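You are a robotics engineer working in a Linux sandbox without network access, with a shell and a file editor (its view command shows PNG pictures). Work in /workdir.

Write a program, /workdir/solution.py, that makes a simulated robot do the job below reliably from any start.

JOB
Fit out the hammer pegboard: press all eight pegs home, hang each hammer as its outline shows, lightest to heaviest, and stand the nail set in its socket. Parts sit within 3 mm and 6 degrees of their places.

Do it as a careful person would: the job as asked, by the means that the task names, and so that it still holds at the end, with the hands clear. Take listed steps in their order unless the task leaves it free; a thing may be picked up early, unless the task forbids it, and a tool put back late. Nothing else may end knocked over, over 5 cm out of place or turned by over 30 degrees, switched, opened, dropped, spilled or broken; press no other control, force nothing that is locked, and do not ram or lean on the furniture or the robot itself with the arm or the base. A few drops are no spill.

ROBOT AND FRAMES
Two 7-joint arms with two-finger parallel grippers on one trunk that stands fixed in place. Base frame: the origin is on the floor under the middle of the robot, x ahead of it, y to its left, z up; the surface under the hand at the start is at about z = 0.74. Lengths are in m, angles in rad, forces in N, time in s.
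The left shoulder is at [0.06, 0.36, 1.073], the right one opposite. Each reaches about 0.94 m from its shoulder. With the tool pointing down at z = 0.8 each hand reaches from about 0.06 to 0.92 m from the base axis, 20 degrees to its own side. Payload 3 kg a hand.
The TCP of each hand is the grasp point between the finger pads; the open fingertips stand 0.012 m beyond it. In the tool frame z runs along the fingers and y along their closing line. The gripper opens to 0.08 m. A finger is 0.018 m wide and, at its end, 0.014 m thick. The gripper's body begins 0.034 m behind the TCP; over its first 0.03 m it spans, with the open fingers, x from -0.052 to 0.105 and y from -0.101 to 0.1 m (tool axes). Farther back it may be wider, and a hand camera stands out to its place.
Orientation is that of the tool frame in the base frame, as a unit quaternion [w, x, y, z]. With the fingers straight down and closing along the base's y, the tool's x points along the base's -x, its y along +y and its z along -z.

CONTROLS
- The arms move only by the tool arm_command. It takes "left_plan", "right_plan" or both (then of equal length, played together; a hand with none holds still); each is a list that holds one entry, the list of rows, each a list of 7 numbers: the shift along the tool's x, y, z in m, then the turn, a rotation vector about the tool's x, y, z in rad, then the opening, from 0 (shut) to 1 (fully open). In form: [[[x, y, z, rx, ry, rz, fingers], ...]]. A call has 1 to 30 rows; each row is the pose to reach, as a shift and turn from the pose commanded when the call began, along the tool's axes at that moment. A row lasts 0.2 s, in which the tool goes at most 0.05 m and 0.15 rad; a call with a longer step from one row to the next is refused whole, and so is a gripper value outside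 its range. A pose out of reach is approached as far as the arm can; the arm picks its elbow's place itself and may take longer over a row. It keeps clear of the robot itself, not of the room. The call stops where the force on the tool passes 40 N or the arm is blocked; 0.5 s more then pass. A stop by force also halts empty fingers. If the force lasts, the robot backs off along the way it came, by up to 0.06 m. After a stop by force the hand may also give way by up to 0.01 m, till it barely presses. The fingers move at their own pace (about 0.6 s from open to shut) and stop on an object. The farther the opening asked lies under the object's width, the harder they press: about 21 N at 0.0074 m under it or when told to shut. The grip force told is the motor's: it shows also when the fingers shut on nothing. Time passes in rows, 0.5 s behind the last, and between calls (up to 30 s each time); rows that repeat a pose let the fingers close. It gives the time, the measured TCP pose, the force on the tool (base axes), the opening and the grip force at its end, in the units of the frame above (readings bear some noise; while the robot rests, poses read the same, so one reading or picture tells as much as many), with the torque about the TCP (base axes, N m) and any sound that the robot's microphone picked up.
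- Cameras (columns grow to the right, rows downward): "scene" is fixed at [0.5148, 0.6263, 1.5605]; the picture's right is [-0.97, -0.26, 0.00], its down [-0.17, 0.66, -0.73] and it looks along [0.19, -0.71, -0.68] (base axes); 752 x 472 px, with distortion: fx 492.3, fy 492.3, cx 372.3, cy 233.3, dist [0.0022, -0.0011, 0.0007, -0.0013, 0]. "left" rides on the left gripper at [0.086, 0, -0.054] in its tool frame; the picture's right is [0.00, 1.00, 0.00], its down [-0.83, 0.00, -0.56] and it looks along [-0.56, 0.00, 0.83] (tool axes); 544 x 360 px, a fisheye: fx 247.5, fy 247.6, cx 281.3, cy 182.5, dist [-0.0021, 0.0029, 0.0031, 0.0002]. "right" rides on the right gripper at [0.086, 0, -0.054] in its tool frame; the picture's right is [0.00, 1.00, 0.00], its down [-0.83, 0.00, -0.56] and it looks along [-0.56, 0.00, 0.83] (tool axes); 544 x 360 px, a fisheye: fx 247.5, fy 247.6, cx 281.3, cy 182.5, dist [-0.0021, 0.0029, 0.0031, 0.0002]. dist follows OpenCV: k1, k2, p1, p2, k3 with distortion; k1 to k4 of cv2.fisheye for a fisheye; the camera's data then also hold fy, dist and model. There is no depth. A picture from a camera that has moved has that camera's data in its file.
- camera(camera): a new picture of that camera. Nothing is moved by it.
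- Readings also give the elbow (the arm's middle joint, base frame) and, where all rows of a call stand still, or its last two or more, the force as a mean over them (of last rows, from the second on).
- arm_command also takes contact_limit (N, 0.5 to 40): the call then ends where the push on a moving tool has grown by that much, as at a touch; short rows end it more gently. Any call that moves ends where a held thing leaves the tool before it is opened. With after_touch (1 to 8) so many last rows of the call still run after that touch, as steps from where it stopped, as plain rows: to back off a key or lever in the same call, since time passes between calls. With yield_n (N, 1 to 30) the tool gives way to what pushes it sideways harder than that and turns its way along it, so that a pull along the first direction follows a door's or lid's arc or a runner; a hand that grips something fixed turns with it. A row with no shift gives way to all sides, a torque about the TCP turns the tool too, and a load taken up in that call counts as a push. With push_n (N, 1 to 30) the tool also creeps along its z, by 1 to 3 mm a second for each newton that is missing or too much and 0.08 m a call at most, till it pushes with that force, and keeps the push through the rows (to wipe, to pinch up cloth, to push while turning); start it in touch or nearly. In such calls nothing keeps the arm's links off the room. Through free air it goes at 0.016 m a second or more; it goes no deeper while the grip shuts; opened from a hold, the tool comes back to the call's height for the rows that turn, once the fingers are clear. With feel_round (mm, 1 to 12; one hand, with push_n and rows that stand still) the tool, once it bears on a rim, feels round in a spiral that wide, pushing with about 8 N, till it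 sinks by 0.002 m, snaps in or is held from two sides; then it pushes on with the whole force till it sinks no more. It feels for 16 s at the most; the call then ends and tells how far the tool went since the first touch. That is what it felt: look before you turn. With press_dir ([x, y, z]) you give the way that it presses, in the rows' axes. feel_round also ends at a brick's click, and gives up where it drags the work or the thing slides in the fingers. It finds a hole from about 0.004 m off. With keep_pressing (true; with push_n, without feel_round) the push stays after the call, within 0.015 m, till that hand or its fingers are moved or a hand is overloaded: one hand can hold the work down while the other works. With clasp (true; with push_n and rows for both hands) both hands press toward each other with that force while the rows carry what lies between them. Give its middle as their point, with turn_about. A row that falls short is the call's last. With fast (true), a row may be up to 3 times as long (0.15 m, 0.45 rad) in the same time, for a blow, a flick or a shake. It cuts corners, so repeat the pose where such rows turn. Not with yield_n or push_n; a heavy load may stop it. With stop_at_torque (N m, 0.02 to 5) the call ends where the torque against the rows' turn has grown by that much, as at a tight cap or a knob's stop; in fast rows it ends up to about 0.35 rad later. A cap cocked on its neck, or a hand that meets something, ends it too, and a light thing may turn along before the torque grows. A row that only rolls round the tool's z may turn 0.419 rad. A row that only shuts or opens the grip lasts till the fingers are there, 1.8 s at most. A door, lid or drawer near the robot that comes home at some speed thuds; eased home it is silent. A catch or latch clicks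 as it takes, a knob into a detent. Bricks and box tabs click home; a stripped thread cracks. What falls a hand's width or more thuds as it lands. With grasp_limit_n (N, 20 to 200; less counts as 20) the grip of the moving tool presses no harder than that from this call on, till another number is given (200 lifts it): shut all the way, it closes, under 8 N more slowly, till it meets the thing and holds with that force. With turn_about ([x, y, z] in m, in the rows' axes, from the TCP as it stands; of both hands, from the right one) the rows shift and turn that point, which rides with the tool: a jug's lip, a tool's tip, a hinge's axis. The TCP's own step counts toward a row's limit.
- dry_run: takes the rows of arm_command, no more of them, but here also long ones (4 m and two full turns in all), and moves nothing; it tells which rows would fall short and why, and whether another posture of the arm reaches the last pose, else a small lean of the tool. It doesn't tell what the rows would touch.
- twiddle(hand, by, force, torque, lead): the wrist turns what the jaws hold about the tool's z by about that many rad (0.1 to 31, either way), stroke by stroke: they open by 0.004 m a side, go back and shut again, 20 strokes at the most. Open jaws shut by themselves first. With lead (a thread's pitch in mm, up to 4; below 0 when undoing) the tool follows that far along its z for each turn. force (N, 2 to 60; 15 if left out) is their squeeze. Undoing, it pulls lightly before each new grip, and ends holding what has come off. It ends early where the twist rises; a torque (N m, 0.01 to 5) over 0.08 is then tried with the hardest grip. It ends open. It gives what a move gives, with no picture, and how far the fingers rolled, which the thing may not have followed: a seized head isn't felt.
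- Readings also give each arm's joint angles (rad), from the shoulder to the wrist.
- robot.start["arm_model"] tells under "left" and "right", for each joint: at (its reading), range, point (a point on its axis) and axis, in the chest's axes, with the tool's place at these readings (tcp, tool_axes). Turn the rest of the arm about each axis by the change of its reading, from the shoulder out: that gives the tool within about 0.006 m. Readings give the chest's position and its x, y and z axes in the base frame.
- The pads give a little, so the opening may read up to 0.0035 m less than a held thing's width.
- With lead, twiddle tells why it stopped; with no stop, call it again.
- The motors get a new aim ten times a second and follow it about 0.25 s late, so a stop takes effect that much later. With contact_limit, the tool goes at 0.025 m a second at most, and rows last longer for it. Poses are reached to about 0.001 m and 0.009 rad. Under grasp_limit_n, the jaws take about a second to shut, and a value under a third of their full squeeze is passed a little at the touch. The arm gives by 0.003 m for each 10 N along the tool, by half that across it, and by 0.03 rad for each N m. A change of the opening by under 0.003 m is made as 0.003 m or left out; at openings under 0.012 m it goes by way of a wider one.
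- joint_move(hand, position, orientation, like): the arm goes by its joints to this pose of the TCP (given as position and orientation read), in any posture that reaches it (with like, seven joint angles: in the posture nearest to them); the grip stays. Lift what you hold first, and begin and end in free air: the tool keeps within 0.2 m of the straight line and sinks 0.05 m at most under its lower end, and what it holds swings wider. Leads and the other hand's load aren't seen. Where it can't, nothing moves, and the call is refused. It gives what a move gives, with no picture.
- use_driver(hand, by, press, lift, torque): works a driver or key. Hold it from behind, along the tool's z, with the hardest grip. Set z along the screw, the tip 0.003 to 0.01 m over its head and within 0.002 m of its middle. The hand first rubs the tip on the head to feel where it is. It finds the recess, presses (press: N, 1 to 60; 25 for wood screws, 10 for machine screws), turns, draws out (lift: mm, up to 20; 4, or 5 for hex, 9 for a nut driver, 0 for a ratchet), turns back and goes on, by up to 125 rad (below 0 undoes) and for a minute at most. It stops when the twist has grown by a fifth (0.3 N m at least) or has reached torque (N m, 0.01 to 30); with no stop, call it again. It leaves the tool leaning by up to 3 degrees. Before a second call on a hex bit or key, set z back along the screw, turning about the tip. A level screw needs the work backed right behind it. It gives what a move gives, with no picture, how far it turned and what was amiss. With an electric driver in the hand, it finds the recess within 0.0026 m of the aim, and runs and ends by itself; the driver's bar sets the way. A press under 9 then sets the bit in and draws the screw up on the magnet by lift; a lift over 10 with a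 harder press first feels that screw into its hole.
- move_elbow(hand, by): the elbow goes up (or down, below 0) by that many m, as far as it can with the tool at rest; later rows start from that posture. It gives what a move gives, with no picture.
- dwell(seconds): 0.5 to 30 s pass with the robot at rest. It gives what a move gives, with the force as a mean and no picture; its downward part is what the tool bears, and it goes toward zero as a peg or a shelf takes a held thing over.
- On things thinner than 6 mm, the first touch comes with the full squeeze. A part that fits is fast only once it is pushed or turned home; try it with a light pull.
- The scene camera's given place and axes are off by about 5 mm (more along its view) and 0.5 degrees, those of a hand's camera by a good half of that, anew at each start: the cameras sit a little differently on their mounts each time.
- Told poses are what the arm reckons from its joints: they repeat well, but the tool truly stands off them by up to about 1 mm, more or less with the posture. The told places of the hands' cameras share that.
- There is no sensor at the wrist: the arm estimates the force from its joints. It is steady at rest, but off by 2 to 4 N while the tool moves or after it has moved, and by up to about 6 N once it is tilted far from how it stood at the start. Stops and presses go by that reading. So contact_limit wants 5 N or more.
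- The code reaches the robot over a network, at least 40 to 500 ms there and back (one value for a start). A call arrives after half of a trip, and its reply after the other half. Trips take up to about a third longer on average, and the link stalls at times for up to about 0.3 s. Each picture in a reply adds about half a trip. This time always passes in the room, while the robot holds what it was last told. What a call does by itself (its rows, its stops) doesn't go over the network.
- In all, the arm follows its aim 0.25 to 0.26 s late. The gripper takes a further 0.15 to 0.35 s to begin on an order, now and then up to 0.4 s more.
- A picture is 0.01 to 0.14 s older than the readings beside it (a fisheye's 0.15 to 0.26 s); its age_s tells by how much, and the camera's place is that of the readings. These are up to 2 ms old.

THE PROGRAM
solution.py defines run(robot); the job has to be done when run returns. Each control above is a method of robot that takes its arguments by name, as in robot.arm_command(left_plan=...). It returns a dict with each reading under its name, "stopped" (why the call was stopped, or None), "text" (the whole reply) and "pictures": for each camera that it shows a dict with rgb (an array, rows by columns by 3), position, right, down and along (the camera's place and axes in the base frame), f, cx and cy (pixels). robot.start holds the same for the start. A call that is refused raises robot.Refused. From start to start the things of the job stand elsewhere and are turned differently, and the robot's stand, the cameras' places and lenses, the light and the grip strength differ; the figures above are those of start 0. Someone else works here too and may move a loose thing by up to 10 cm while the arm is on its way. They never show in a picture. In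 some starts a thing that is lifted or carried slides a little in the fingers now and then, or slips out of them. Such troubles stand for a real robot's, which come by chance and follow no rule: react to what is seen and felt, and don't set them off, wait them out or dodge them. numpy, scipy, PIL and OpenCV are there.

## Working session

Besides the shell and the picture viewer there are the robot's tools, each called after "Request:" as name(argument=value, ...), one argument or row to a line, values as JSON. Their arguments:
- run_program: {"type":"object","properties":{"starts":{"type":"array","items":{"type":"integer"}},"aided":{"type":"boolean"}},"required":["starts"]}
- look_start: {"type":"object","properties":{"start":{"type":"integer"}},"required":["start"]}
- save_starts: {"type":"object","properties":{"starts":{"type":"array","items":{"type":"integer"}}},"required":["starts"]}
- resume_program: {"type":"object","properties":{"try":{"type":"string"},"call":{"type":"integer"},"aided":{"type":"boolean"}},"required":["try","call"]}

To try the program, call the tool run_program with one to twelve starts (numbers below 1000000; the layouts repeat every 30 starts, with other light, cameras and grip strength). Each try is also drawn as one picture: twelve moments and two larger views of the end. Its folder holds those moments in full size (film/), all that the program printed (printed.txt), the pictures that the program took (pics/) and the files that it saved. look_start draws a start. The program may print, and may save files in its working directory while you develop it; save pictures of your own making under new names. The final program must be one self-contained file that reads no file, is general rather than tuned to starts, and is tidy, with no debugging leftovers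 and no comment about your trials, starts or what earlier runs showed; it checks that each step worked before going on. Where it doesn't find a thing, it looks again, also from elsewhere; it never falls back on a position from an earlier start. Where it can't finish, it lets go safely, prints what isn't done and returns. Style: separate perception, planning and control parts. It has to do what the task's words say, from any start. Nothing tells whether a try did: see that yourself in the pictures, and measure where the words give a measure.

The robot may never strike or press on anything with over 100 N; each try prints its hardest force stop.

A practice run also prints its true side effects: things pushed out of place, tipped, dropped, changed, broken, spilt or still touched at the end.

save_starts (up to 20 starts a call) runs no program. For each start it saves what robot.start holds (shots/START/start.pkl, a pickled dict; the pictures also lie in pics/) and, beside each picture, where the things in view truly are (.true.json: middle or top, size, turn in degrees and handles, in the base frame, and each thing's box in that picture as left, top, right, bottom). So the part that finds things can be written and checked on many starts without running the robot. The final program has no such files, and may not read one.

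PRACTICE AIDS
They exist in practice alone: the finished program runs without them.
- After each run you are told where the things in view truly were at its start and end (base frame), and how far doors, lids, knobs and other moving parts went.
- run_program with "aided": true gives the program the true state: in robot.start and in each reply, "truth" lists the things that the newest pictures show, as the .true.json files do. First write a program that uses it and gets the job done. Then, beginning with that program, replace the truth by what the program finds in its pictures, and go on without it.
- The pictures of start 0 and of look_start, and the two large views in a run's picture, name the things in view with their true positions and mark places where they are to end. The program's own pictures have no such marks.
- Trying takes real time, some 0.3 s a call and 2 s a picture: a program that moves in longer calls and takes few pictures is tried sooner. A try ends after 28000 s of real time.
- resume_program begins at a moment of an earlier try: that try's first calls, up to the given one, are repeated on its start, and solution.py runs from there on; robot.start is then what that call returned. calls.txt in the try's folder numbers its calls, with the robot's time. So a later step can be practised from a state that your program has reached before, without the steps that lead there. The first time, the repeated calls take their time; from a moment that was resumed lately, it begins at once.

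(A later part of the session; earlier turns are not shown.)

```bash
cd /workdir && cat src/d_planning.py
```

```text
# ======================================================================================
# Planning
# ======================================================================================

class Kinematics:
    """An arm's geometry. Its methods work on many postures at once."""

    NEARLY_STRAIGHT = 0.55
    JOINT_GIVE = 3.4e-4    # rad for each N m
    BALL_RADII = np.array([75, 75, 80, 80, 80, 75, 60, 55, 55, 60, 58, 52, 52, 52, 52]) * MM

    def __init__(self, model, chest):
        self.zero = np.array(model["at"])
        self.low, self.high = np.array(model["range"]).T
        self.low[3] = self.NEARLY_STRAIGHT
        self.points = np.add(model["point"], chest)
        self.axes = model["axis"] / norm(model["axis"])[:, None]
        self.tool = shift(*np.add(model["tcp"], chest))
        self.tool[:3, :3] = Rotation.from_matrix(np.transpose(model["tool_axes"])).as_matrix()
        self.seeds = np.random.default_rng(0).uniform([-0.6, -0.3, -1, 1, -2.6, 0, -3.3],
                                                      [1.4, 1.2, 1, 2.4, 2.6, 1.4, 1.8], (36, 7))

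    def forward(self, postures):
        """The tool's poses, and a point and the direction of each joint's axis."""
        link = np.tile(np.eye(4), (len(postures), 1, 1))
        points, axes = [], []
        for point, axis, angles in zip(self.points, self.axes, (postures - self.zero).T[..., None, None]):
            points.append(link[:, :3] @ np.r_[point, 1])
            axes.append(link[:, :3, :3] @ axis)
            twist = np.zeros((4, 4))
            twist[:3, :3] = np.cross(np.eye(3), axis)
            twist[:3, 3] = np.cross(point, axis)
            link = link @ (np.eye(4) + np.sin(angles) * twist + (1 - np.cos(angles)) * (twist @ twist))
        return link @ self.tool, np.stack(points, 1), np.stack(axes, 1)

    def pose(self, posture):
        return self.forward(posture[None])[0][0]

    def balls(self, postures):
        """The middles of the balls that enclose the arm's links."""
        tools, points, axes = self.forward(postures)
        shoulder, elbow, wrist = points[:, 1], points[:, 3], points[:, 4]
        forearm, across = wrist - elbow, axes[:, 5]
        middles = [shoulder + share * (points[:, 2] - shoulder) for share in (0.4, 0.8)]
        middles += [elbow + side * axes[:, 3] for side in (-0.045, 0.045)]
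        middles += [elbow + share * forearm + aside * across
                    for share, aside in ((0.25, 0), (0.45, 0.01), (0.62, 0.045), (0.8, 0.07), (1, 0.075), (1, 0))]
        middles += [(wrist + placed(tools, [(0, 0, -0.207)])[:, 0]) / 2]
        return np.concatenate([np.stack(middles, 1), placed(tools, np.outer([-0.12, -0.16, -0.2, -0.245], [0, 0, 1]))], 1)

    def give(self, posture, force):
        """How far the tool is moved by a force on it."""
        tools, points, axes = self.forward(posture[None])
        effect = np.cross(axes[0], tools[0, :3, 3] - points[0])
        return self.JOINT_GIVE * effect.T @ (effect @ force)

    def margin(self, postures):
        return np.minimum(postures - self.low, self.high - postures)

    def solve(self, goals, postures, steps, ease=0.0, turn_weight=0.3):
        """Postures near the given ones that put the tool at the goals, and which of them do.

        ease draws the joints away from their limits on the way.
        """
        for count in range(steps, -1, -1):
            tools, points, axes = self.forward(postures)
            spin = np.cross(tools[:, :3, :3], goals[:, :3, :3], axis=1).sum(2) / 2
            angle = np.arctan2(norm(spin), ((tools[:, :3, :3] * goals[:, :3, :3]).sum((1, 2)) - 1) / 2)
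            error = np.c_[(goals - tools)[:, :3, 3], spin * (turn_weight * angle / (norm(spin) + 1e-12))[:, None]]
            if count == 0:
                return postures, norm(error) < MM
            effect = np.concatenate([np.cross(axes, tools[:, None, :3, 3] - points), turn_weight * axes], 2)
            jacobian = effect.transpose(0, 2, 1)
            drift = ease * (count > 5) * (np.exp(4 * (self.low - postures)) - np.exp(4 * (postures - self.high)))
            missing = error[..., None] - jacobian @ drift[..., None]
            change = drift + (effect @ np.linalg.solve(jacobian @ effect + 1e-5 * np.eye(6), missing))[..., 0]
            change *= np.minimum(1, 0.4 / (np.abs(change).max(1, keepdims=True) + 1e-9))
            postures = np.clip(postures + change, self.low, self.high)


class Room:
    """What a moving arm has to keep clear of, as blocks whose edges along z may be rounded."""

    HORIZON = 0.04
    GIVE_OF_TOPS = 3 * MM    # fingertips and parts come close to the table and the rack on purpose

    def __init__(self, scene):
        self.blocks = []
        for name, rings in FURNITURE.items():
            self.add(scene.board @ shift(z=-self.GIVE_OF_TOPS * (name in TOPS)), rings)
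        self.add(np.eye(4), ROBOT_STAND)
        for part in scene.standing():
            for paint, rings in part.shape.sections:
                self.add(part.pose, rings, paint != "steel", part)

    def add(self, pose, rings, rounded=False, owner=None):
        low, high = rings.min((0, 1)), rings.max((0, 1))
        half, frame = (high - low) / 2, pose @ shift(*(low + high) / 2)
        extent = np.abs(frame[:3, :3]) @ half
        corner = rounded * half[:2].min()
        self.blocks.append((inv(frame), half, corner, frame[:3, 3] - extent, frame[:3, 3] + extent, owner))

    def add_arm(self, kinematics, posture):
        for middle, radius in zip(kinematics.balls(posture[None])[0], kinematics.BALL_RADII):
            self.add(shift(*middle), np.array([[[-radius] * 3, [radius] * 3]]), rounded=True)
        self.add(kinematics.pose(posture), hand_points(FULL_OPENING)[None])
        self.add(shift(*kinematics.points[0]), ARM_BASE, rounded=True)

    def gaps(self, points, radii=0.0, without=None):
        """The least gap of each row of points or balls, up to the horizon."""
        def outside(excess):
            return norm(np.maximum(excess, 0)) + np.minimum(excess.max(1), 0)

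        flat = points.reshape(-1, 3)
        columns, reach = flat.T.copy(), self.HORIZON + np.max(radii)
        least, most = columns.min(1) - reach, columns.max(1) + reach
        gaps = np.full(len(flat), reach)
        for to_block, half, corner, low, high, owner in self.blocks:
            if (low < most).all() and (high > least).all() and not (owner and owner is without):
                near = np.flatnonzero(((columns > low[:, None] - reach) & (columns < high[:, None] + reach)).all(0))
                excess = np.abs(placed(to_block, flat[near])) - half
                sideways = outside(excess[:, :2] + corner) - corner
                gaps[near] = np.minimum(gaps[near], outside(np.c_[sideways, excess[:, 2]]))
        return np.minimum((gaps.reshape(points.shape[:-1]) - radii).min(-1), self.HORIZON)

    def gap_along(self, poses, points, without=None):
        dense = poses[:1] + [pose for start, end in zip(poses, poses[1:])
                             for pose in line(start, end, 1 + int(distance(start, end) / 0.007))]
        return self.gaps(placed(np.array(dense), points), without=without).min()


@dataclass
class Passage:
    """Poses that the tool goes through in straight lines."""
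    poses: list
    opening: float
    part: Part = None
    grasp: np.ndarray = None    # the tool in the part's frame
    carried: slice = None       # the poses between which the part has to stay clear as well
    cost: float = 0.0
    goal: np.ndarray = None     # where it leaves the part, in the board's frame
    posture: np.ndarray = None  # to begin in
    grips: bool = True          # else the fingers stay as they are and push the part

    def sweeps(self):
        """Stretches of the way, each with the points of the tool's frame that have to stay clear along it."""
        if self.grasp is None:
            return [(self.poses, hand_points(self.opening))]
        empty, holding = (slice(2), slice(1, None)) if self.goal is None else (slice(-2, None), slice(-1))
        span = self.part.kind.span(self.grasp) if self.grips else self.opening
        sweeps = [(self.poses[empty], hand_points(self.opening)), (self.poses[holding], hand_points(span))]
        if self.carried:
            sweeps.append((self.poses[self.carried], placed(inv(self.grasp), self.part.kind.skin)))
        return sweeps


class Planner:
    """Chooses passages and routes for one arm in the room as it stands."""

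    LEAST_MARGIN = 0.06
    LEAST_GAP = 1.5 * MM
    TRAVEL_GAP = 0.025
    STRIDE = 0.7
    DETOURS = [(0, 0, 0), (-0.04, 0, 0.04), (-0.1, 0, 0.06), (0, 0, 0.15), (-0.15, 0, 0.15), (-0.2, 0, 0.03),
               (-0.15, 0, 0.3), (-0.28, 0, 0.2)]

    def __init__(self, kinematics, posture, room, whim=0.0):
        """whim is the most that chance adds to a cost, so that a retry may go about it another way."""
        self.kinematics, self.posture, self.room, self.whim = kinematics, posture, room, whim

    def ranked(self, passages, onward=None):
        """Yields the passages that the arm can take, the best first; onward is the posture that it needs next."""
        waiting = sorted(self._with_postures(passages, onward), key=lambda passage: passage.cost)
        checked = []
        while waiting or checked:
            if checked and (not waiting or checked[0].cost <= waiting[0].cost):
                yield checked.pop(0)
                continue
            passage = waiting.pop(0)
            gap = self.gap(passage)
            if gap > self.LEAST_GAP:
                passage.cost += 3 * np.exp(-gap / (2 * MM))
                checked = sorted(checked + [passage], key=lambda passage: passage.cost)

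    def best(self, passages, onward=None):
        return next(self.ranked(passages, onward), None)

    def gap(self, passage):
        """The least gap that the hand and its load leave along a passage."""
        gap = np.inf
        for poses, points in passage.sweeps():
            if gap > 0:
                gap = min(gap, self.room.gap_along(poses, points, passage.part))
        return gap

    def _with_postures(self, passages, onward):
        """Copies of the passages that are in reach, each with its best posture and the cost of that."""
        if not passages:
            return []
        arm = self.kinematics
        seeds = np.vstack([self.posture, self.posture if onward is None else onward, arm.seeds])
        goals = np.array([passage.poses for passage in passages])
        owner = np.arange(len(passages)).repeat(len(seeds))
        first, reached = arm.solve(goals[owner, 0], np.tile(seeds, (len(passages), 1)), 24, ease=0.6)
        last, cost = first, np.zeros(len(first))
        for index in range(goals.shape[1]):
            owner, first, last, cost = owner[reached], first[reached], last[reached], cost[reached]
            if not len(owner):
                return []
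            before, (last, reached) = last, arm.solve(goals[owner, index], last, 5)
            margin, gap = arm.margin(last).min(1), self.room.gaps(arm.balls(last), arm.BALL_RADII)
            reached &= (margin > self.LEAST_MARGIN) & (gap > 0.01) & (np.abs(last - before).max(1) < 0.7)
            cost = np.maximum(cost, 2 * np.exp(-margin / 0.15) + 2 * np.exp(-gap / 0.012))
        cost += 0.08 * norm(first - self.posture) + (0 if onward is None else 0.08 * norm(last - onward))
        cost += 2 * np.maximum(0, arm.points[1, 2] + 0.1 - arm.forward(first)[1][:, 3, 2])
        cost += self.whim * np.random.random(len(passages))[owner]
        best = {owner[k]: k for k in np.argsort(-cost) if reached[k]}
        return [replace(passages[index], posture=first[k], cost=passages[index].cost + cost[k])
                for index, k in best.items()]

    def route(self, goal, points):
        """Postures that lead to a goal posture with these points of the tool's frame kept clear, or None.

        The first of them is reached by a straight line, and so is the goal from the last.
        """
        start, end = self.roomy(self.posture, points), self.roomy(goal, points)
        stops = self._between(start, end, points)
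        if stops is None:
            halves = self._between(start, self.kinematics.zero, points), self._between(self.kinematics.zero, end, points)
            if halves[0] is not None and halves[1] is not None:
                stops = np.vstack([halves[0], halves[1][1:]])
        return stops

    def roomy(self, posture, points):
        """A posture at the end of a short straight way that leaves the travel gap, or as much of it as can be had."""
        arm = self.kinematics
        tool = arm.pose(posture)
        ways = [(0, 0, 0)] + [length * np.array(way) for length in (0.025, 0.05, 0.08)
                              for way in ((-1, 0, 0), (0, 0, 1), (-0.7, 0, 0.7), -tool[:3, 2])]
        goals = np.array([shift(*way) @ tool for way in ways])
        postures, reached = arm.solve(goals, np.tile(posture, (len(ways), 1)), 6)
        reached &= self.room.gaps(arm.balls(postures), arm.BALL_RADII) > 0.01
        gaps = self.room.gaps(placed(goals, points))
        for index in np.argsort(0.03 * norm(ways) - np.minimum(gaps, self.TRAVEL_GAP)):
            if index == 0:
                return posture
            if reached[index] and self.room.gap_along([tool, goals[index]], points) > min(gaps[0], 0.005) - MM:
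                return postures[index]

    def _between(self, start, end, points):
        """Stops on a blend of two postures that is bent to take the tool along a line or an arc."""
        arm = self.kinematics
        shares = np.linspace(0, 1, 25)[:, None]
        blend = start + shares * (end - start)
        ends = arm.forward(blend[[0, -1]])[0][:, :3, 3]
        best, best_slack = None, -0.4 * self.TRAVEL_GAP
        for detour in self.DETOURS:
            aims = np.tile(np.eye(4), (len(shares), 1, 1))
            aims[:, :3, 3] = ends[0] + shares * (ends[1] - ends[0]) + np.sin(np.pi * shares) * detour
            curve = np.clip(arm.solve(aims, blend, 10, turn_weight=0)[0], arm.low + 0.05, arm.high - 0.05)
            gone = np.r_[0, np.cumsum(np.abs(np.diff(curve, axis=0)).max(1))]
            legs = max(int(gone[-1] / self.STRIDE) + 1, 3 if any(detour) else 1)
            stops = np.vstack([start, curve[np.searchsorted(gone, np.linspace(0, gone[-1], legs + 1)[1:-1])], end])
            slack = self._slack(stops, points)
            if slack > best_slack:
                best, best_slack = stops, slack
            if slack > -MM:
                break
        return best

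    def _slack(self, stops, points):
        """By how much the way through these postures keeps the travel gap, which narrows toward tight ends."""
        arm = self.kinematics
        dense = np.vstack([np.linspace(a, b, 3 + int(np.abs(b - a).max() / 0.04)) for a, b in zip(stops, stops[1:])])
        spots = placed(arm.forward(dense)[0], points)
        gaps = np.minimum(self.room.gaps(spots), self.room.gaps(arm.balls(dense), arm.BALL_RADII))
        wanted = [gaps[end] + 0.15 * norm(spots - spots[end]).max(1) for end in (0, -1)]
        wanted = np.minimum(np.minimum(*wanted), self.TRAVEL_GAP)
        return (gaps - wanted).min() if gaps.min() > min(gaps[0], gaps[-1], 0.01) - 2 * MM else -np.inf
```

```bash
cd /workdir && cat src/e_passages.py src/f_control.py
```

```text
END_ON = -np.pi / 2
HOVER = 0.07
SAFE_FROM_EDGE = FURNITURE["table"][..., 0].min() + 0.12
TIP_GAP = 2.5 * MM
FINGER_PLAY = 16 * MM
PEG_GRIP_DEPTH = 28 * MM
PEG_ROLLS = np.radians([90, -90, 60, -60, 120, -120, 0, 180])
LOOK_GAP = 0.012    # between a peg's tip and the board for the last look
HANDLE_OUT = shift(z=-0.02) @ turn(y=0.02) @ shift(z=0.02)    # keeps the handle off the board till it is let go
HANGING_DEPTHS = {"yellow": 60 * MM, "green": 72 * MM, "black": 74 * MM, "white": 72 * MM}


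def grasp_at(depth, lean, offset=0.0, camera_over_top=False):
    """The tool in a part's frame: so far from the top, its fingers leaning from square-on toward the top."""
    return shift(-offset, 0, -depth) @ turn(y=np.pi / 2 - lean) @ turn(z=np.pi * camera_over_top)


def low_grasp(part, board, depth, lean, camera_over_top=False):
    """A grasp of a part with the fingertips just over the top that it lies on, or short of the board."""
    spot = placed(inv(board) @ part.pose, (0, 0, -depth))
    room = min(spot[2] - top_under(spot), max(part.kind.rest_height, 11 * MM * (part.kind is NAIL_SET)))
    tips = (12 * np.cos(lean) + 9 * abs(np.sin(lean))) * MM + TIP_GAP
    return grasp_at(depth, lean, np.clip(tips - room, 0, 0.8 * tips), camera_over_top)


def homing_grasps(part, board):
    """The grasps in which a part can go home, each with a cost."""
    if part.kind in HAMMERS:    # under the pegs, with the palm tipped away from them and the camera over the head
        return [(low_grasp(part, board, HANGING_DEPTHS[part.kind.badge], lean, True), 0) for lean in (0.47, 0.36)]
    if part.kind is NAIL_SET:    # with the fingertips on the cap, which leaves the palm room before the pegs
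        return [(low_grasp(part, board, depth * MM, lean), 0.5 * abs(lean) + cost)
                for depth, cost in ((11, 0), (8, 0.3)) for lean in (0, 0.15, -0.15, -0.3)]
    return [(grasp_at(PEG_GRIP_DEPTH, END_ON + tilt), 2 * abs(tilt)) for tilt in (0, 0.12, -0.12, 0.24, -0.24)]


def carrying_grasps(part, board):
    """The grasps in which a lying part hangs about level, each with a cost."""
    depth = {PEG: PEG_GRIP_DEPTH, NAIL_SET: 0.02}.get(part.kind, part.kind.balance)
    ways = [(0.15, True, 0), (0.5, True, 0), (0, False, 0.3)]
    if part.kind not in HAMMERS:
        ways += [(-0.35, True, 2), (-0.7, False, 2), (0, True, 2), (0.4, False, 2.5)]
    grasps = [(low_grasp(part, board, depth + extra, lean, over), cost + 60 * extra)
              for extra in (0, 0.005) for lean, over, cost in ways]
    if part.kind is PEG:    # end to end, which needs no room beside it
        grasps += [(shift(*low_grasp(part, board, PEG.length / 2, lean)[:3, 3]) @ LYING @ turn(z=side) @ turn(y=lean),
                    3 + abs(lean)) for lean in np.linspace(-0.8, 0.8, 7) for side in (np.pi / 2, -np.pi / 2)]
    return grasps


def opening_for(kind, grasp):
    return min(kind.span(grasp) + FINGER_PLAY * (1 if kind is PEG else 1.5), FULL_OPENING)


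def moved(pose, board, x=0.0, y=0.0, z=0.0):
    """A pose shifted along the board's axes."""
    return shift(*board[:3, :3] @ [x, y, z]) @ pose


def backed(tool, by=HOVER):
    return tool @ shift(z=-by)


def picking_passages(part, pose, grasp, board, cost=0.0):
    """To a part that has this pose, and away with it: off its pegs, straight up, or out from under what is over it."""
    tool, opening = pose @ grasp, opening_for(part.kind, grasp)
    if part.home is not None:
        rise, aside = way_over_knobs(part, grasp)
        off = moved(board @ part.home @ grasp, board, 0, aside, rise)
        poses = [moved(tool, board, x=-0.085), tool, moved(tool, board, z=4 * MM), off, moved(off, board, x=-0.11)]
        return [Passage(poses, opening, part, grasp, slice(3, None), cost)]
    if is_upright(pose):
        return [Passage([backed(tool, 0.08), tool, moved(tool, board, z=0.085)], opening, part, grasp, None, cost)
                for tool in pose @ SPINS @ grasp]
    lifts = (((0, 10), (0, 20), (0, 80)), ((-8, 6), (-10, 20), (-10, 80)), ((-8, 6), (-50, 15), (-50, 80)),
             ((0, 10), (0, 45), (0, 80)))
    return [Passage([backed(tool), tool] + [moved(tool, board, x * MM, 0, z * MM) for x, z in lift],
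                    opening, part, grasp, slice(2, None), cost + 0.1 * index) for index, lift in enumerate(lifts)]


def dragging_ways(part, board):
    """Yields tool poses that have a lying part between the fingers, each with a stroke along it and a cost."""
    for share, lean, over, length in product((0.45, 0.57, 0.7, 0.85), (0, 0.4, 0.8), (False, True), (0.03, 0.05, 0.07)):
        tool = part.pose @ low_grasp(part, board, share * part.kind.length, lean, over)
        for way in (1, -1):
            yield tool, way * length * part.pose[:2, 2], share + lean


def raking_ways(part, board):
    """Yields tool poses with the fingertips behind a lying part, each with a stroke against it and a cost."""
    middle = placed(inv(board) @ part.pose, (0, 0, -part.kind.balance))
    for heading, lean, over in product(np.radians(np.arange(-90, 91, 22.5)), (0, 0.4, 0.8), (0, np.pi)):
        frame = board @ shift(*middle[:2], top_under(middle) + TIP_GAP) @ turn(z=heading)
        x, y, z = placed(inv(frame) @ part.pose, part.kind.skin).T
        behind = (x + z * np.tan(lean))[abs(y) < part.kind.width / 2 + 0.016].max() + 3 * MM
        tool = frame @ shift(behind) @ turn(y=np.pi - lean) @ shift(-9 * MM, 0, -12 * MM) @ turn(z=over)
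        for length in (0.04, 0.07, 0.11):
            yield tool, -length * frame[:2, 0], 2 + lean + abs(frame[:3, 0] @ part.pose[:3, 2]) + 10 * length


def sliding_passages(part, board, room):
    """To a lying part, and on with it along the top: if it can be, away from the board and to where the hand has room."""
    hands = np.array([placed(grasp, hand_points(opening_for(part.kind, grasp)))
                      for grasp, _ in carrying_grasps(part, board)[:3]])
    passages = []
    for grips, ways in ((True, dragging_ways(part, board)), (False, raking_ways(part, board))):
        for tool, stroke, cost in ways:
            end, grasp = shift(*stroke) @ part.pose, inv(part.pose) @ tool
            before, after = placed(inv(board) @ [part.pose, end], [(0, 0, -part.kind.balance)])[:, 0, 0]
            cramped = room.gaps(placed(end, hands), without=part).max() < 4 * MM
            if after > min(before - 5 * MM, SAFE_FROM_EDGE) and not (cramped and after > before):
                poses = [backed(tool)] + [shift(*share * stroke) @ tool for share in (0, 0.3, 1)]
                passages.append(Passage(poses, opening_for(part.kind, grasp) if grips else part.kind.width, part, grasp,
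                                        slice(2, None), cost + 20 * (after - before) + 5 * cramped, grips=grips))
    return passages


def laying_passage(part, pose, grasp, board, cost=0.0):
    """Down with a part to this pose, and away without it."""
    tool = pose @ grasp
    return Passage([moved(tool, board, z=0.06), moved(tool, board, z=0.022), tool, backed(tool)],
                   opening_for(part.kind, grasp), part, grasp, slice(2), cost, inv(board) @ pose)


def pressing_passage(part, home, grasp, board, cost=0.0):
    """Straight into a hole, on till the palm bears on the knob, and straight back."""
    tenon, palm_gap = PEG.length - PEG_STANDS_OUT, PALM_DEPTH + grasp[2, 3]
    outs = (tenon + 0.07, tenon + LOOK_GAP, -max(palm_gap, 0), 0.07)
    return Passage([board @ home @ shift(z=out) @ grasp for out in outs],
                   opening_for(PEG, grasp), part, grasp, slice(2), cost, home)


def pushing_passages(part, board):
    """With shut fingers against the knob of a peg that is in its hole."""
    tips = grasp_at(-12 * MM, END_ON)
    return [Passage([board @ part.home @ shift(z=out) @ turn(z=roll) @ tips for out in (0.07, 0.016, 0, 0.07)], 0.0, part)
            for roll in PEG_ROLLS]


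def hanging_passage(part, home, grasp, board, cost=0.0):
    """In over the knobs of the pegs, down onto their shanks, and away."""
    rise, aside = way_over_knobs(part, grasp)
    offsets = ((-0.11, aside, rise), (-0.08, aside, rise), (0, aside, rise), (0, 0, 3 * MM), (0, 0, 0), (-0.085, 0, 0))
    return Passage([board @ shift(*offset) @ home @ HANDLE_OUT @ grasp for offset in offsets],
                   opening_for(part.kind, grasp), part, grasp, slice(3), cost, home)


def standing_passage(part, home, grasp, board, cost=0.0):
    """Over the socket, down into it, and away."""
    tool = board @ home @ grasp
    over = moved(tool, board, z=SOCKET_TOP + 6 * MM + NAIL_SET.length - home[2, 3])
    poses = [moved(over, board, x=-0.075), moved(over, board, x=-0.03), over, tool, moved(tool, board, x=-0.07)]
    return Passage(poses, opening_for(NAIL_SET, grasp), part, grasp, slice(3), cost, home)


def way_over_knobs(part, grasp):
    """The rise and sideways shift with which a held hammer and its hand pass the pegs with the widest gap."""
    points = placed(part.kind.home, np.vstack([part.kind.skin, placed(grasp, hand_points(part.kind.width))]))
    points = points[points[:, 0] > -PEG_STANDS_OUT - 0.01]
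    knobs = HOLES[np.argsort(abs(HOLES[:, 1] - part.kind.home[1, 3]))[:2], 1:]
    ways = np.mgrid[-3:3.1:0.5, 5:25].reshape(2, -1).T * MM
    gaps = norm(points[:, None, None, 1:] + ways[:, None] - knobs).min((0, 2))
    aside, rise = ways[np.argmax(gaps - 0.03 * np.abs(ways).sum(1))]
    return rise, aside


def homing_passage(part, goal, grasp, board, cost=0.0):
    passage = {PEG: pressing_passage, NAIL_SET: standing_passage}.get(part.kind, hanging_passage)
    return passage(part, goal, grasp, board, cost)


def homing_passages(part, home, grasp, board, cost=0.0):
    """The passages that take a part, held in this grasp, to its home; a peg may go in at any roll."""
    return [homing_passage(part, home @ turn(z=roll), grasp, board, cost)
            for roll in (PEG_ROLLS if part.kind is PEG else [0])]


def rest_posture(kinematics, posture):
    """A posture that keeps an arm out of the other one's way."""
    rest = shift(0.35, 0.5 * np.sign(kinematics.points[0, 1]), 1.2) @ turn(y=np.pi)
    return kinematics.solve(rest[None], posture[None], 30, ease=0.6)[0][0]


def lying_places(kind, board):
    """Poses in which a part can be laid down, each with a cost: on the rack first, a tool's top toward the board."""
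    if kind is PEG:
        places = [(shift(-0.185) @ turn(z=angle) @ shift(PEG.length / 2), 3) for angle in (np.pi, 1.6, -1.6)]
    else:
        places = [(shift(x), 0) for x in (-0.11, -0.1, -0.14)]
    places += [(shift(x, y), 0.3 + abs(y) + 5 * (kind is PEG))
               for x in (-0.08, -0.11) for y in (-0.115, 0.115, -0.15, 0.15, -0.2, 0.2, -0.26, 0.26)]
    drop = shift(z=max(9 * MM - kind.rest_height, 0))    # room for the fingertips under a thin part
    return [(drop @ laid_down(board, kind, board @ place @ LYING), cost) for place, cost in places]


def standing_places(kind, scene):
    """Poses in which a part can be stood in the rack, each with a cost."""
    return [(pose, 0) for place in scene.free_rack_places() for pose in place @ SPINS if kind is PEG]


def looking_passages(target, board, span):
    """Single poses from which a hand's camera looks at a point from so far."""
    passages = []
    for pitch in (-0.3, 0, 0.3):
        for yaw in (0, 0.5, -0.5):
            tool = moved(shift(*target), board) @ turn(z=yaw) @ turn(y=np.pi - pitch)
            along = tool[:3, :3] @ CAMERA_ALONG
            tool[:3, 3] -= span * along + tool[:3, :3] @ CAMERA_PLACE
            passages.append(Passage([tool], FULL_OPENING, cost=0.5 * (abs(pitch) + abs(yaw))))
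    return passages


def best_homings(planners, part, home, board):
    """Yields arms with the best passage home for each grasp, the best first."""
    passages = [passage for grasp, cost in homing_grasps(part, board)
                for passage in homing_passages(part, home, grasp, board, cost)]
    seen = set()
    for arm, passage in merge(*[zip(repeat(arm), planner.ranked(passages)) for arm, planner in planners.items()],
                              key=lambda choice: choice[1].cost):
        if (arm, id(passage.grasp)) not in seen:
            seen.add((arm, id(passage.grasp)))
            yield arm, passage


def plan_fetch(planners, parts, home, board):
    """An arm and its passage to pick one of these like parts in a grasp that takes it home, or None."""
    for arm, homing in best_homings(planners, parts[0], home, board):
        picks = [pick for part in parts for pick in picking_passages(part, part.pose, homing.grasp, board)]
        pick = planners[arm].best(picks, homing.posture)
        if pick:
            return arm, pick


def best_choice(planners, passages):
    """The arm and the passage that are best for it, or None."""
    choices = [(arm, planner.best(passages)) for arm, planner in planners.items()]
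    return min([choice for choice in choices if choice[1]], key=lambda choice: choice[1].cost, default=None)


def fetching_places(planners, part, home, scene):
    """Yields lists of places from which a part can be fetched home, the best first.

    A peg has to stand in the rack for that; it is laid down only to be gripped anew.
    """
    rests = lying_places(part.kind, scene.board)
    if part.kind is PEG:
        yield from (standing_places(PEG, scene), rests)
        return
    for arm, homing in best_homings(planners, part, home, scene.board):
        picks = [picking_passages(part, pose, homing.grasp, scene.board, cost)[0] for pose, cost in rests]
        for pick in planners[arm].ranked(picks, homing.posture):
            yield [(pick.poses[1] @ inv(homing.grasp), 0)]


def plan_relay(planners, part, home, scene):
    """An arm, its passage to pick a part, and poses to put it down in from where it can be fetched; or None."""
    board = scene.board
    picks = [(arm, planner.best(picking_passages(part, part.pose, grasp, board, cost)))
             for arm, planner in planners.items() for grasp, cost in carrying_grasps(part, board)]
    picks = sorted([choice for choice in picks if choice[1]], key=lambda choice: choice[1].cost)
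    for places in fetching_places(planners, part, home, scene) if picks else ():
        for arm, pick in picks:
            if planners[arm].best([laying_passage(part, pose, pick.grasp, board) for pose, _ in places]):
                return arm, pick, places


# ======================================================================================
# Control
# ======================================================================================

class Arm:
    """One arm with its hand and its camera."""

    MOST_ROWS = 30

    def __init__(self, robot, side):
        self.robot, self.side = robot, side
        self.kinematics = Kinematics(robot.start["arm_model"][side], robot.start["chest position"])
        self._note(robot.start)
        self.fingers = min(self.opening / FULL_OPENING, 1.0)
        self.aim, self.free_force = self.pose, self.force
        self.trail = []    # the poses through which the hand came to where it is
        self.part = self.first_grasp = self.grasp = None    # what it holds, how it took that, and how it has it now
        self.snaps = 0
        picture = robot.start["pictures"][side]
        self.mount = calibrate_mount(picture, inv(self.pose) @ told_camera_pose(picture))

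    def _note(self, reply):
        self.pose = shift(*reply[f"{self.side}_position"])
        self.pose[:3, :3] = Rotation.from_quat(np.roll(reply[f"{self.side}_orientation"], -1)).as_matrix()
        self.posture = np.array(reply[f"{self.side}_joint angles"])
        self.opening = reply[f"{self.side}_opening"]
        self.force = np.array(reply[f"{self.side}_wrist_force"])

    def _listen(self, reply):
        self.snaps += sum(text.startswith("heard") and "snap" in text for text in reply["text"].splitlines())

    def _call(self, control, **arguments):
        """Calls a control of the robot and keeps its readings; tells why it was stopped, if it was."""
        try:
            reply = control(**arguments)
        except self.robot.Refused as refusal:
            raise Setback(f"the {self.side} arm refused a move: {refusal}")
        self._note(reply)
        self._listen(reply)
        if self.part and not self.holds(self.part.kind, self.grasp):
            self.part, self.aim = None, self.pose
            raise Slip("it slipped out of the fingers")
        return reply["stopped"]

    def _play(self, steps, **options):
        rows = [[float(value) for value in (*six, self.fingers)] for six in steps]
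        return self._call(self.robot.arm_command, **{f"{self.side}_plan": [rows]}, **options)

    def _shares(self, whole, pace):
        count = min(int(max(norm(whole[:3]) / pace, norm(whole[3:]) / 0.07)) + 1, self.MOST_ROWS)
        return np.linspace(0, 1, count + 1)[1:, None]

    def _reach(self, goal, pace):
        for _ in range(3):
            whole = step_between(self.aim, goal)
            stopped = self._play(self._shares(whole, pace) * whole)
            arrived = not stopped and distance(self.pose, goal) < 2.5 * MM
            self.aim = goal if arrived else self.pose
            if arrived:
                return
            if stopped:
                break
        raise Setback(f"the {self.side} hand fell short of its aim ({stopped or 'out of reach'})")

    def glide(self, goal, pace=0.02):
        """Goes straight to a pose through free air."""
        self.trail.append(self.aim)
        self._reach(goal, pace)
        self.free_force = self.force

    def feel(self, goal, pace=0.003, touch=9.0):
        """Goes straight toward a pose, ever slower, till it touches something; tells how far it stayed short."""
        self.trail.append(self.aim)
        whole = step_between(self.aim, goal)
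        shares = 1 - (1 - self._shares(whole, pace / 1.6)) ** 1.6
        if self._play(shares * whole, contact_limit=touch):
            whole *= step_between(self.aim, self.pose)[:3] @ whole[:3] / (whole[:3] @ whole[:3])
        self.aim = self.aim @ step(whole)
        return distance(self.pose, goal)

    def press(self, direction, force, rows=5, aside=np.zeros(3), **options):
        """Bears on something along a direction, with a shift across it; both are given in the base frame."""
        way = [float(value) for value in direction @ self.pose[:3, :3]]
        across = (aside - direction * (aside @ direction)) @ self.pose[:3, :3]
        shares = np.minimum(np.arange(1, rows + 1) / 4, 1)[:, None]
        self._play(shares * np.r_[across, 0, 0, 0], push_n=force, press_dir=way, **options)
        self.aim = self.pose

    def snap_in(self, direction):
        """Presses till a snap is heard, and tells whether it was. It steers so as to leave no load across the push."""
        snaps = self.snaps
        for force, rows in ((28, 15), (30, 30)):
            if self.snaps == snaps:
                load = self.force - self.free_force
                aside = self.kinematics.give(self.posture, direction * force + load)
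                self.press(direction, force, rows, aside)
        return self.snaps > snaps

    def leave(self, *way):
        """Gets out of a tight place: through these poses, else the way it came."""
        self.trail = list(way[::-1]) or self.trail
        while self.trail:
            goal = self.trail.pop()
            try:
                self._reach(goal, 0.008)
            except Slip:
                self.trail.append(goal)
                raise

    def swing(self, posture):
        """Goes by the joints to a posture."""
        goal = self.kinematics.pose(posture)
        orientation = np.roll(Rotation.from_matrix(goal[:3, :3]).as_quat(), 1)
        self.trail = []
        stopped = self._call(self.robot.joint_move, hand=self.side, position=goal[:3, 3].tolist(),
                             orientation=orientation.tolist(), like=posture.tolist())
        self.aim = self.pose if stopped else goal
        if stopped:
            raise Setback(f"the {self.side} arm was stopped on its way ({stopped})")

    def open(self, opening):
        self.part = None
        if abs(opening / FULL_OPENING - self.fingers) > 0.01:
            self.fingers = opening / FULL_OPENING
            self._play(np.zeros((3, 6)))

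    def shut(self):
        self.fingers = 0.0
        self._play(np.zeros((5, 6)))

    def holds(self, kind, grasp):
        return 0.5 < self.opening / kind.span(grasp) < 1.4

    def look(self):
        self._call(self.robot.dwell, seconds=0.5)
        reply = self.robot.camera(camera=self.side)
        self._listen(reply)
        return hand_view(reply["pictures"][self.side], self.pose, self.mount, self.opening)

    def points(self):
        """The hand and its load, in the tool's frame."""
        load = [placed(inv(self.grasp), self.part.kind.skin)] if self.part else []
        return np.vstack([hand_points(self.opening)] + load)
```

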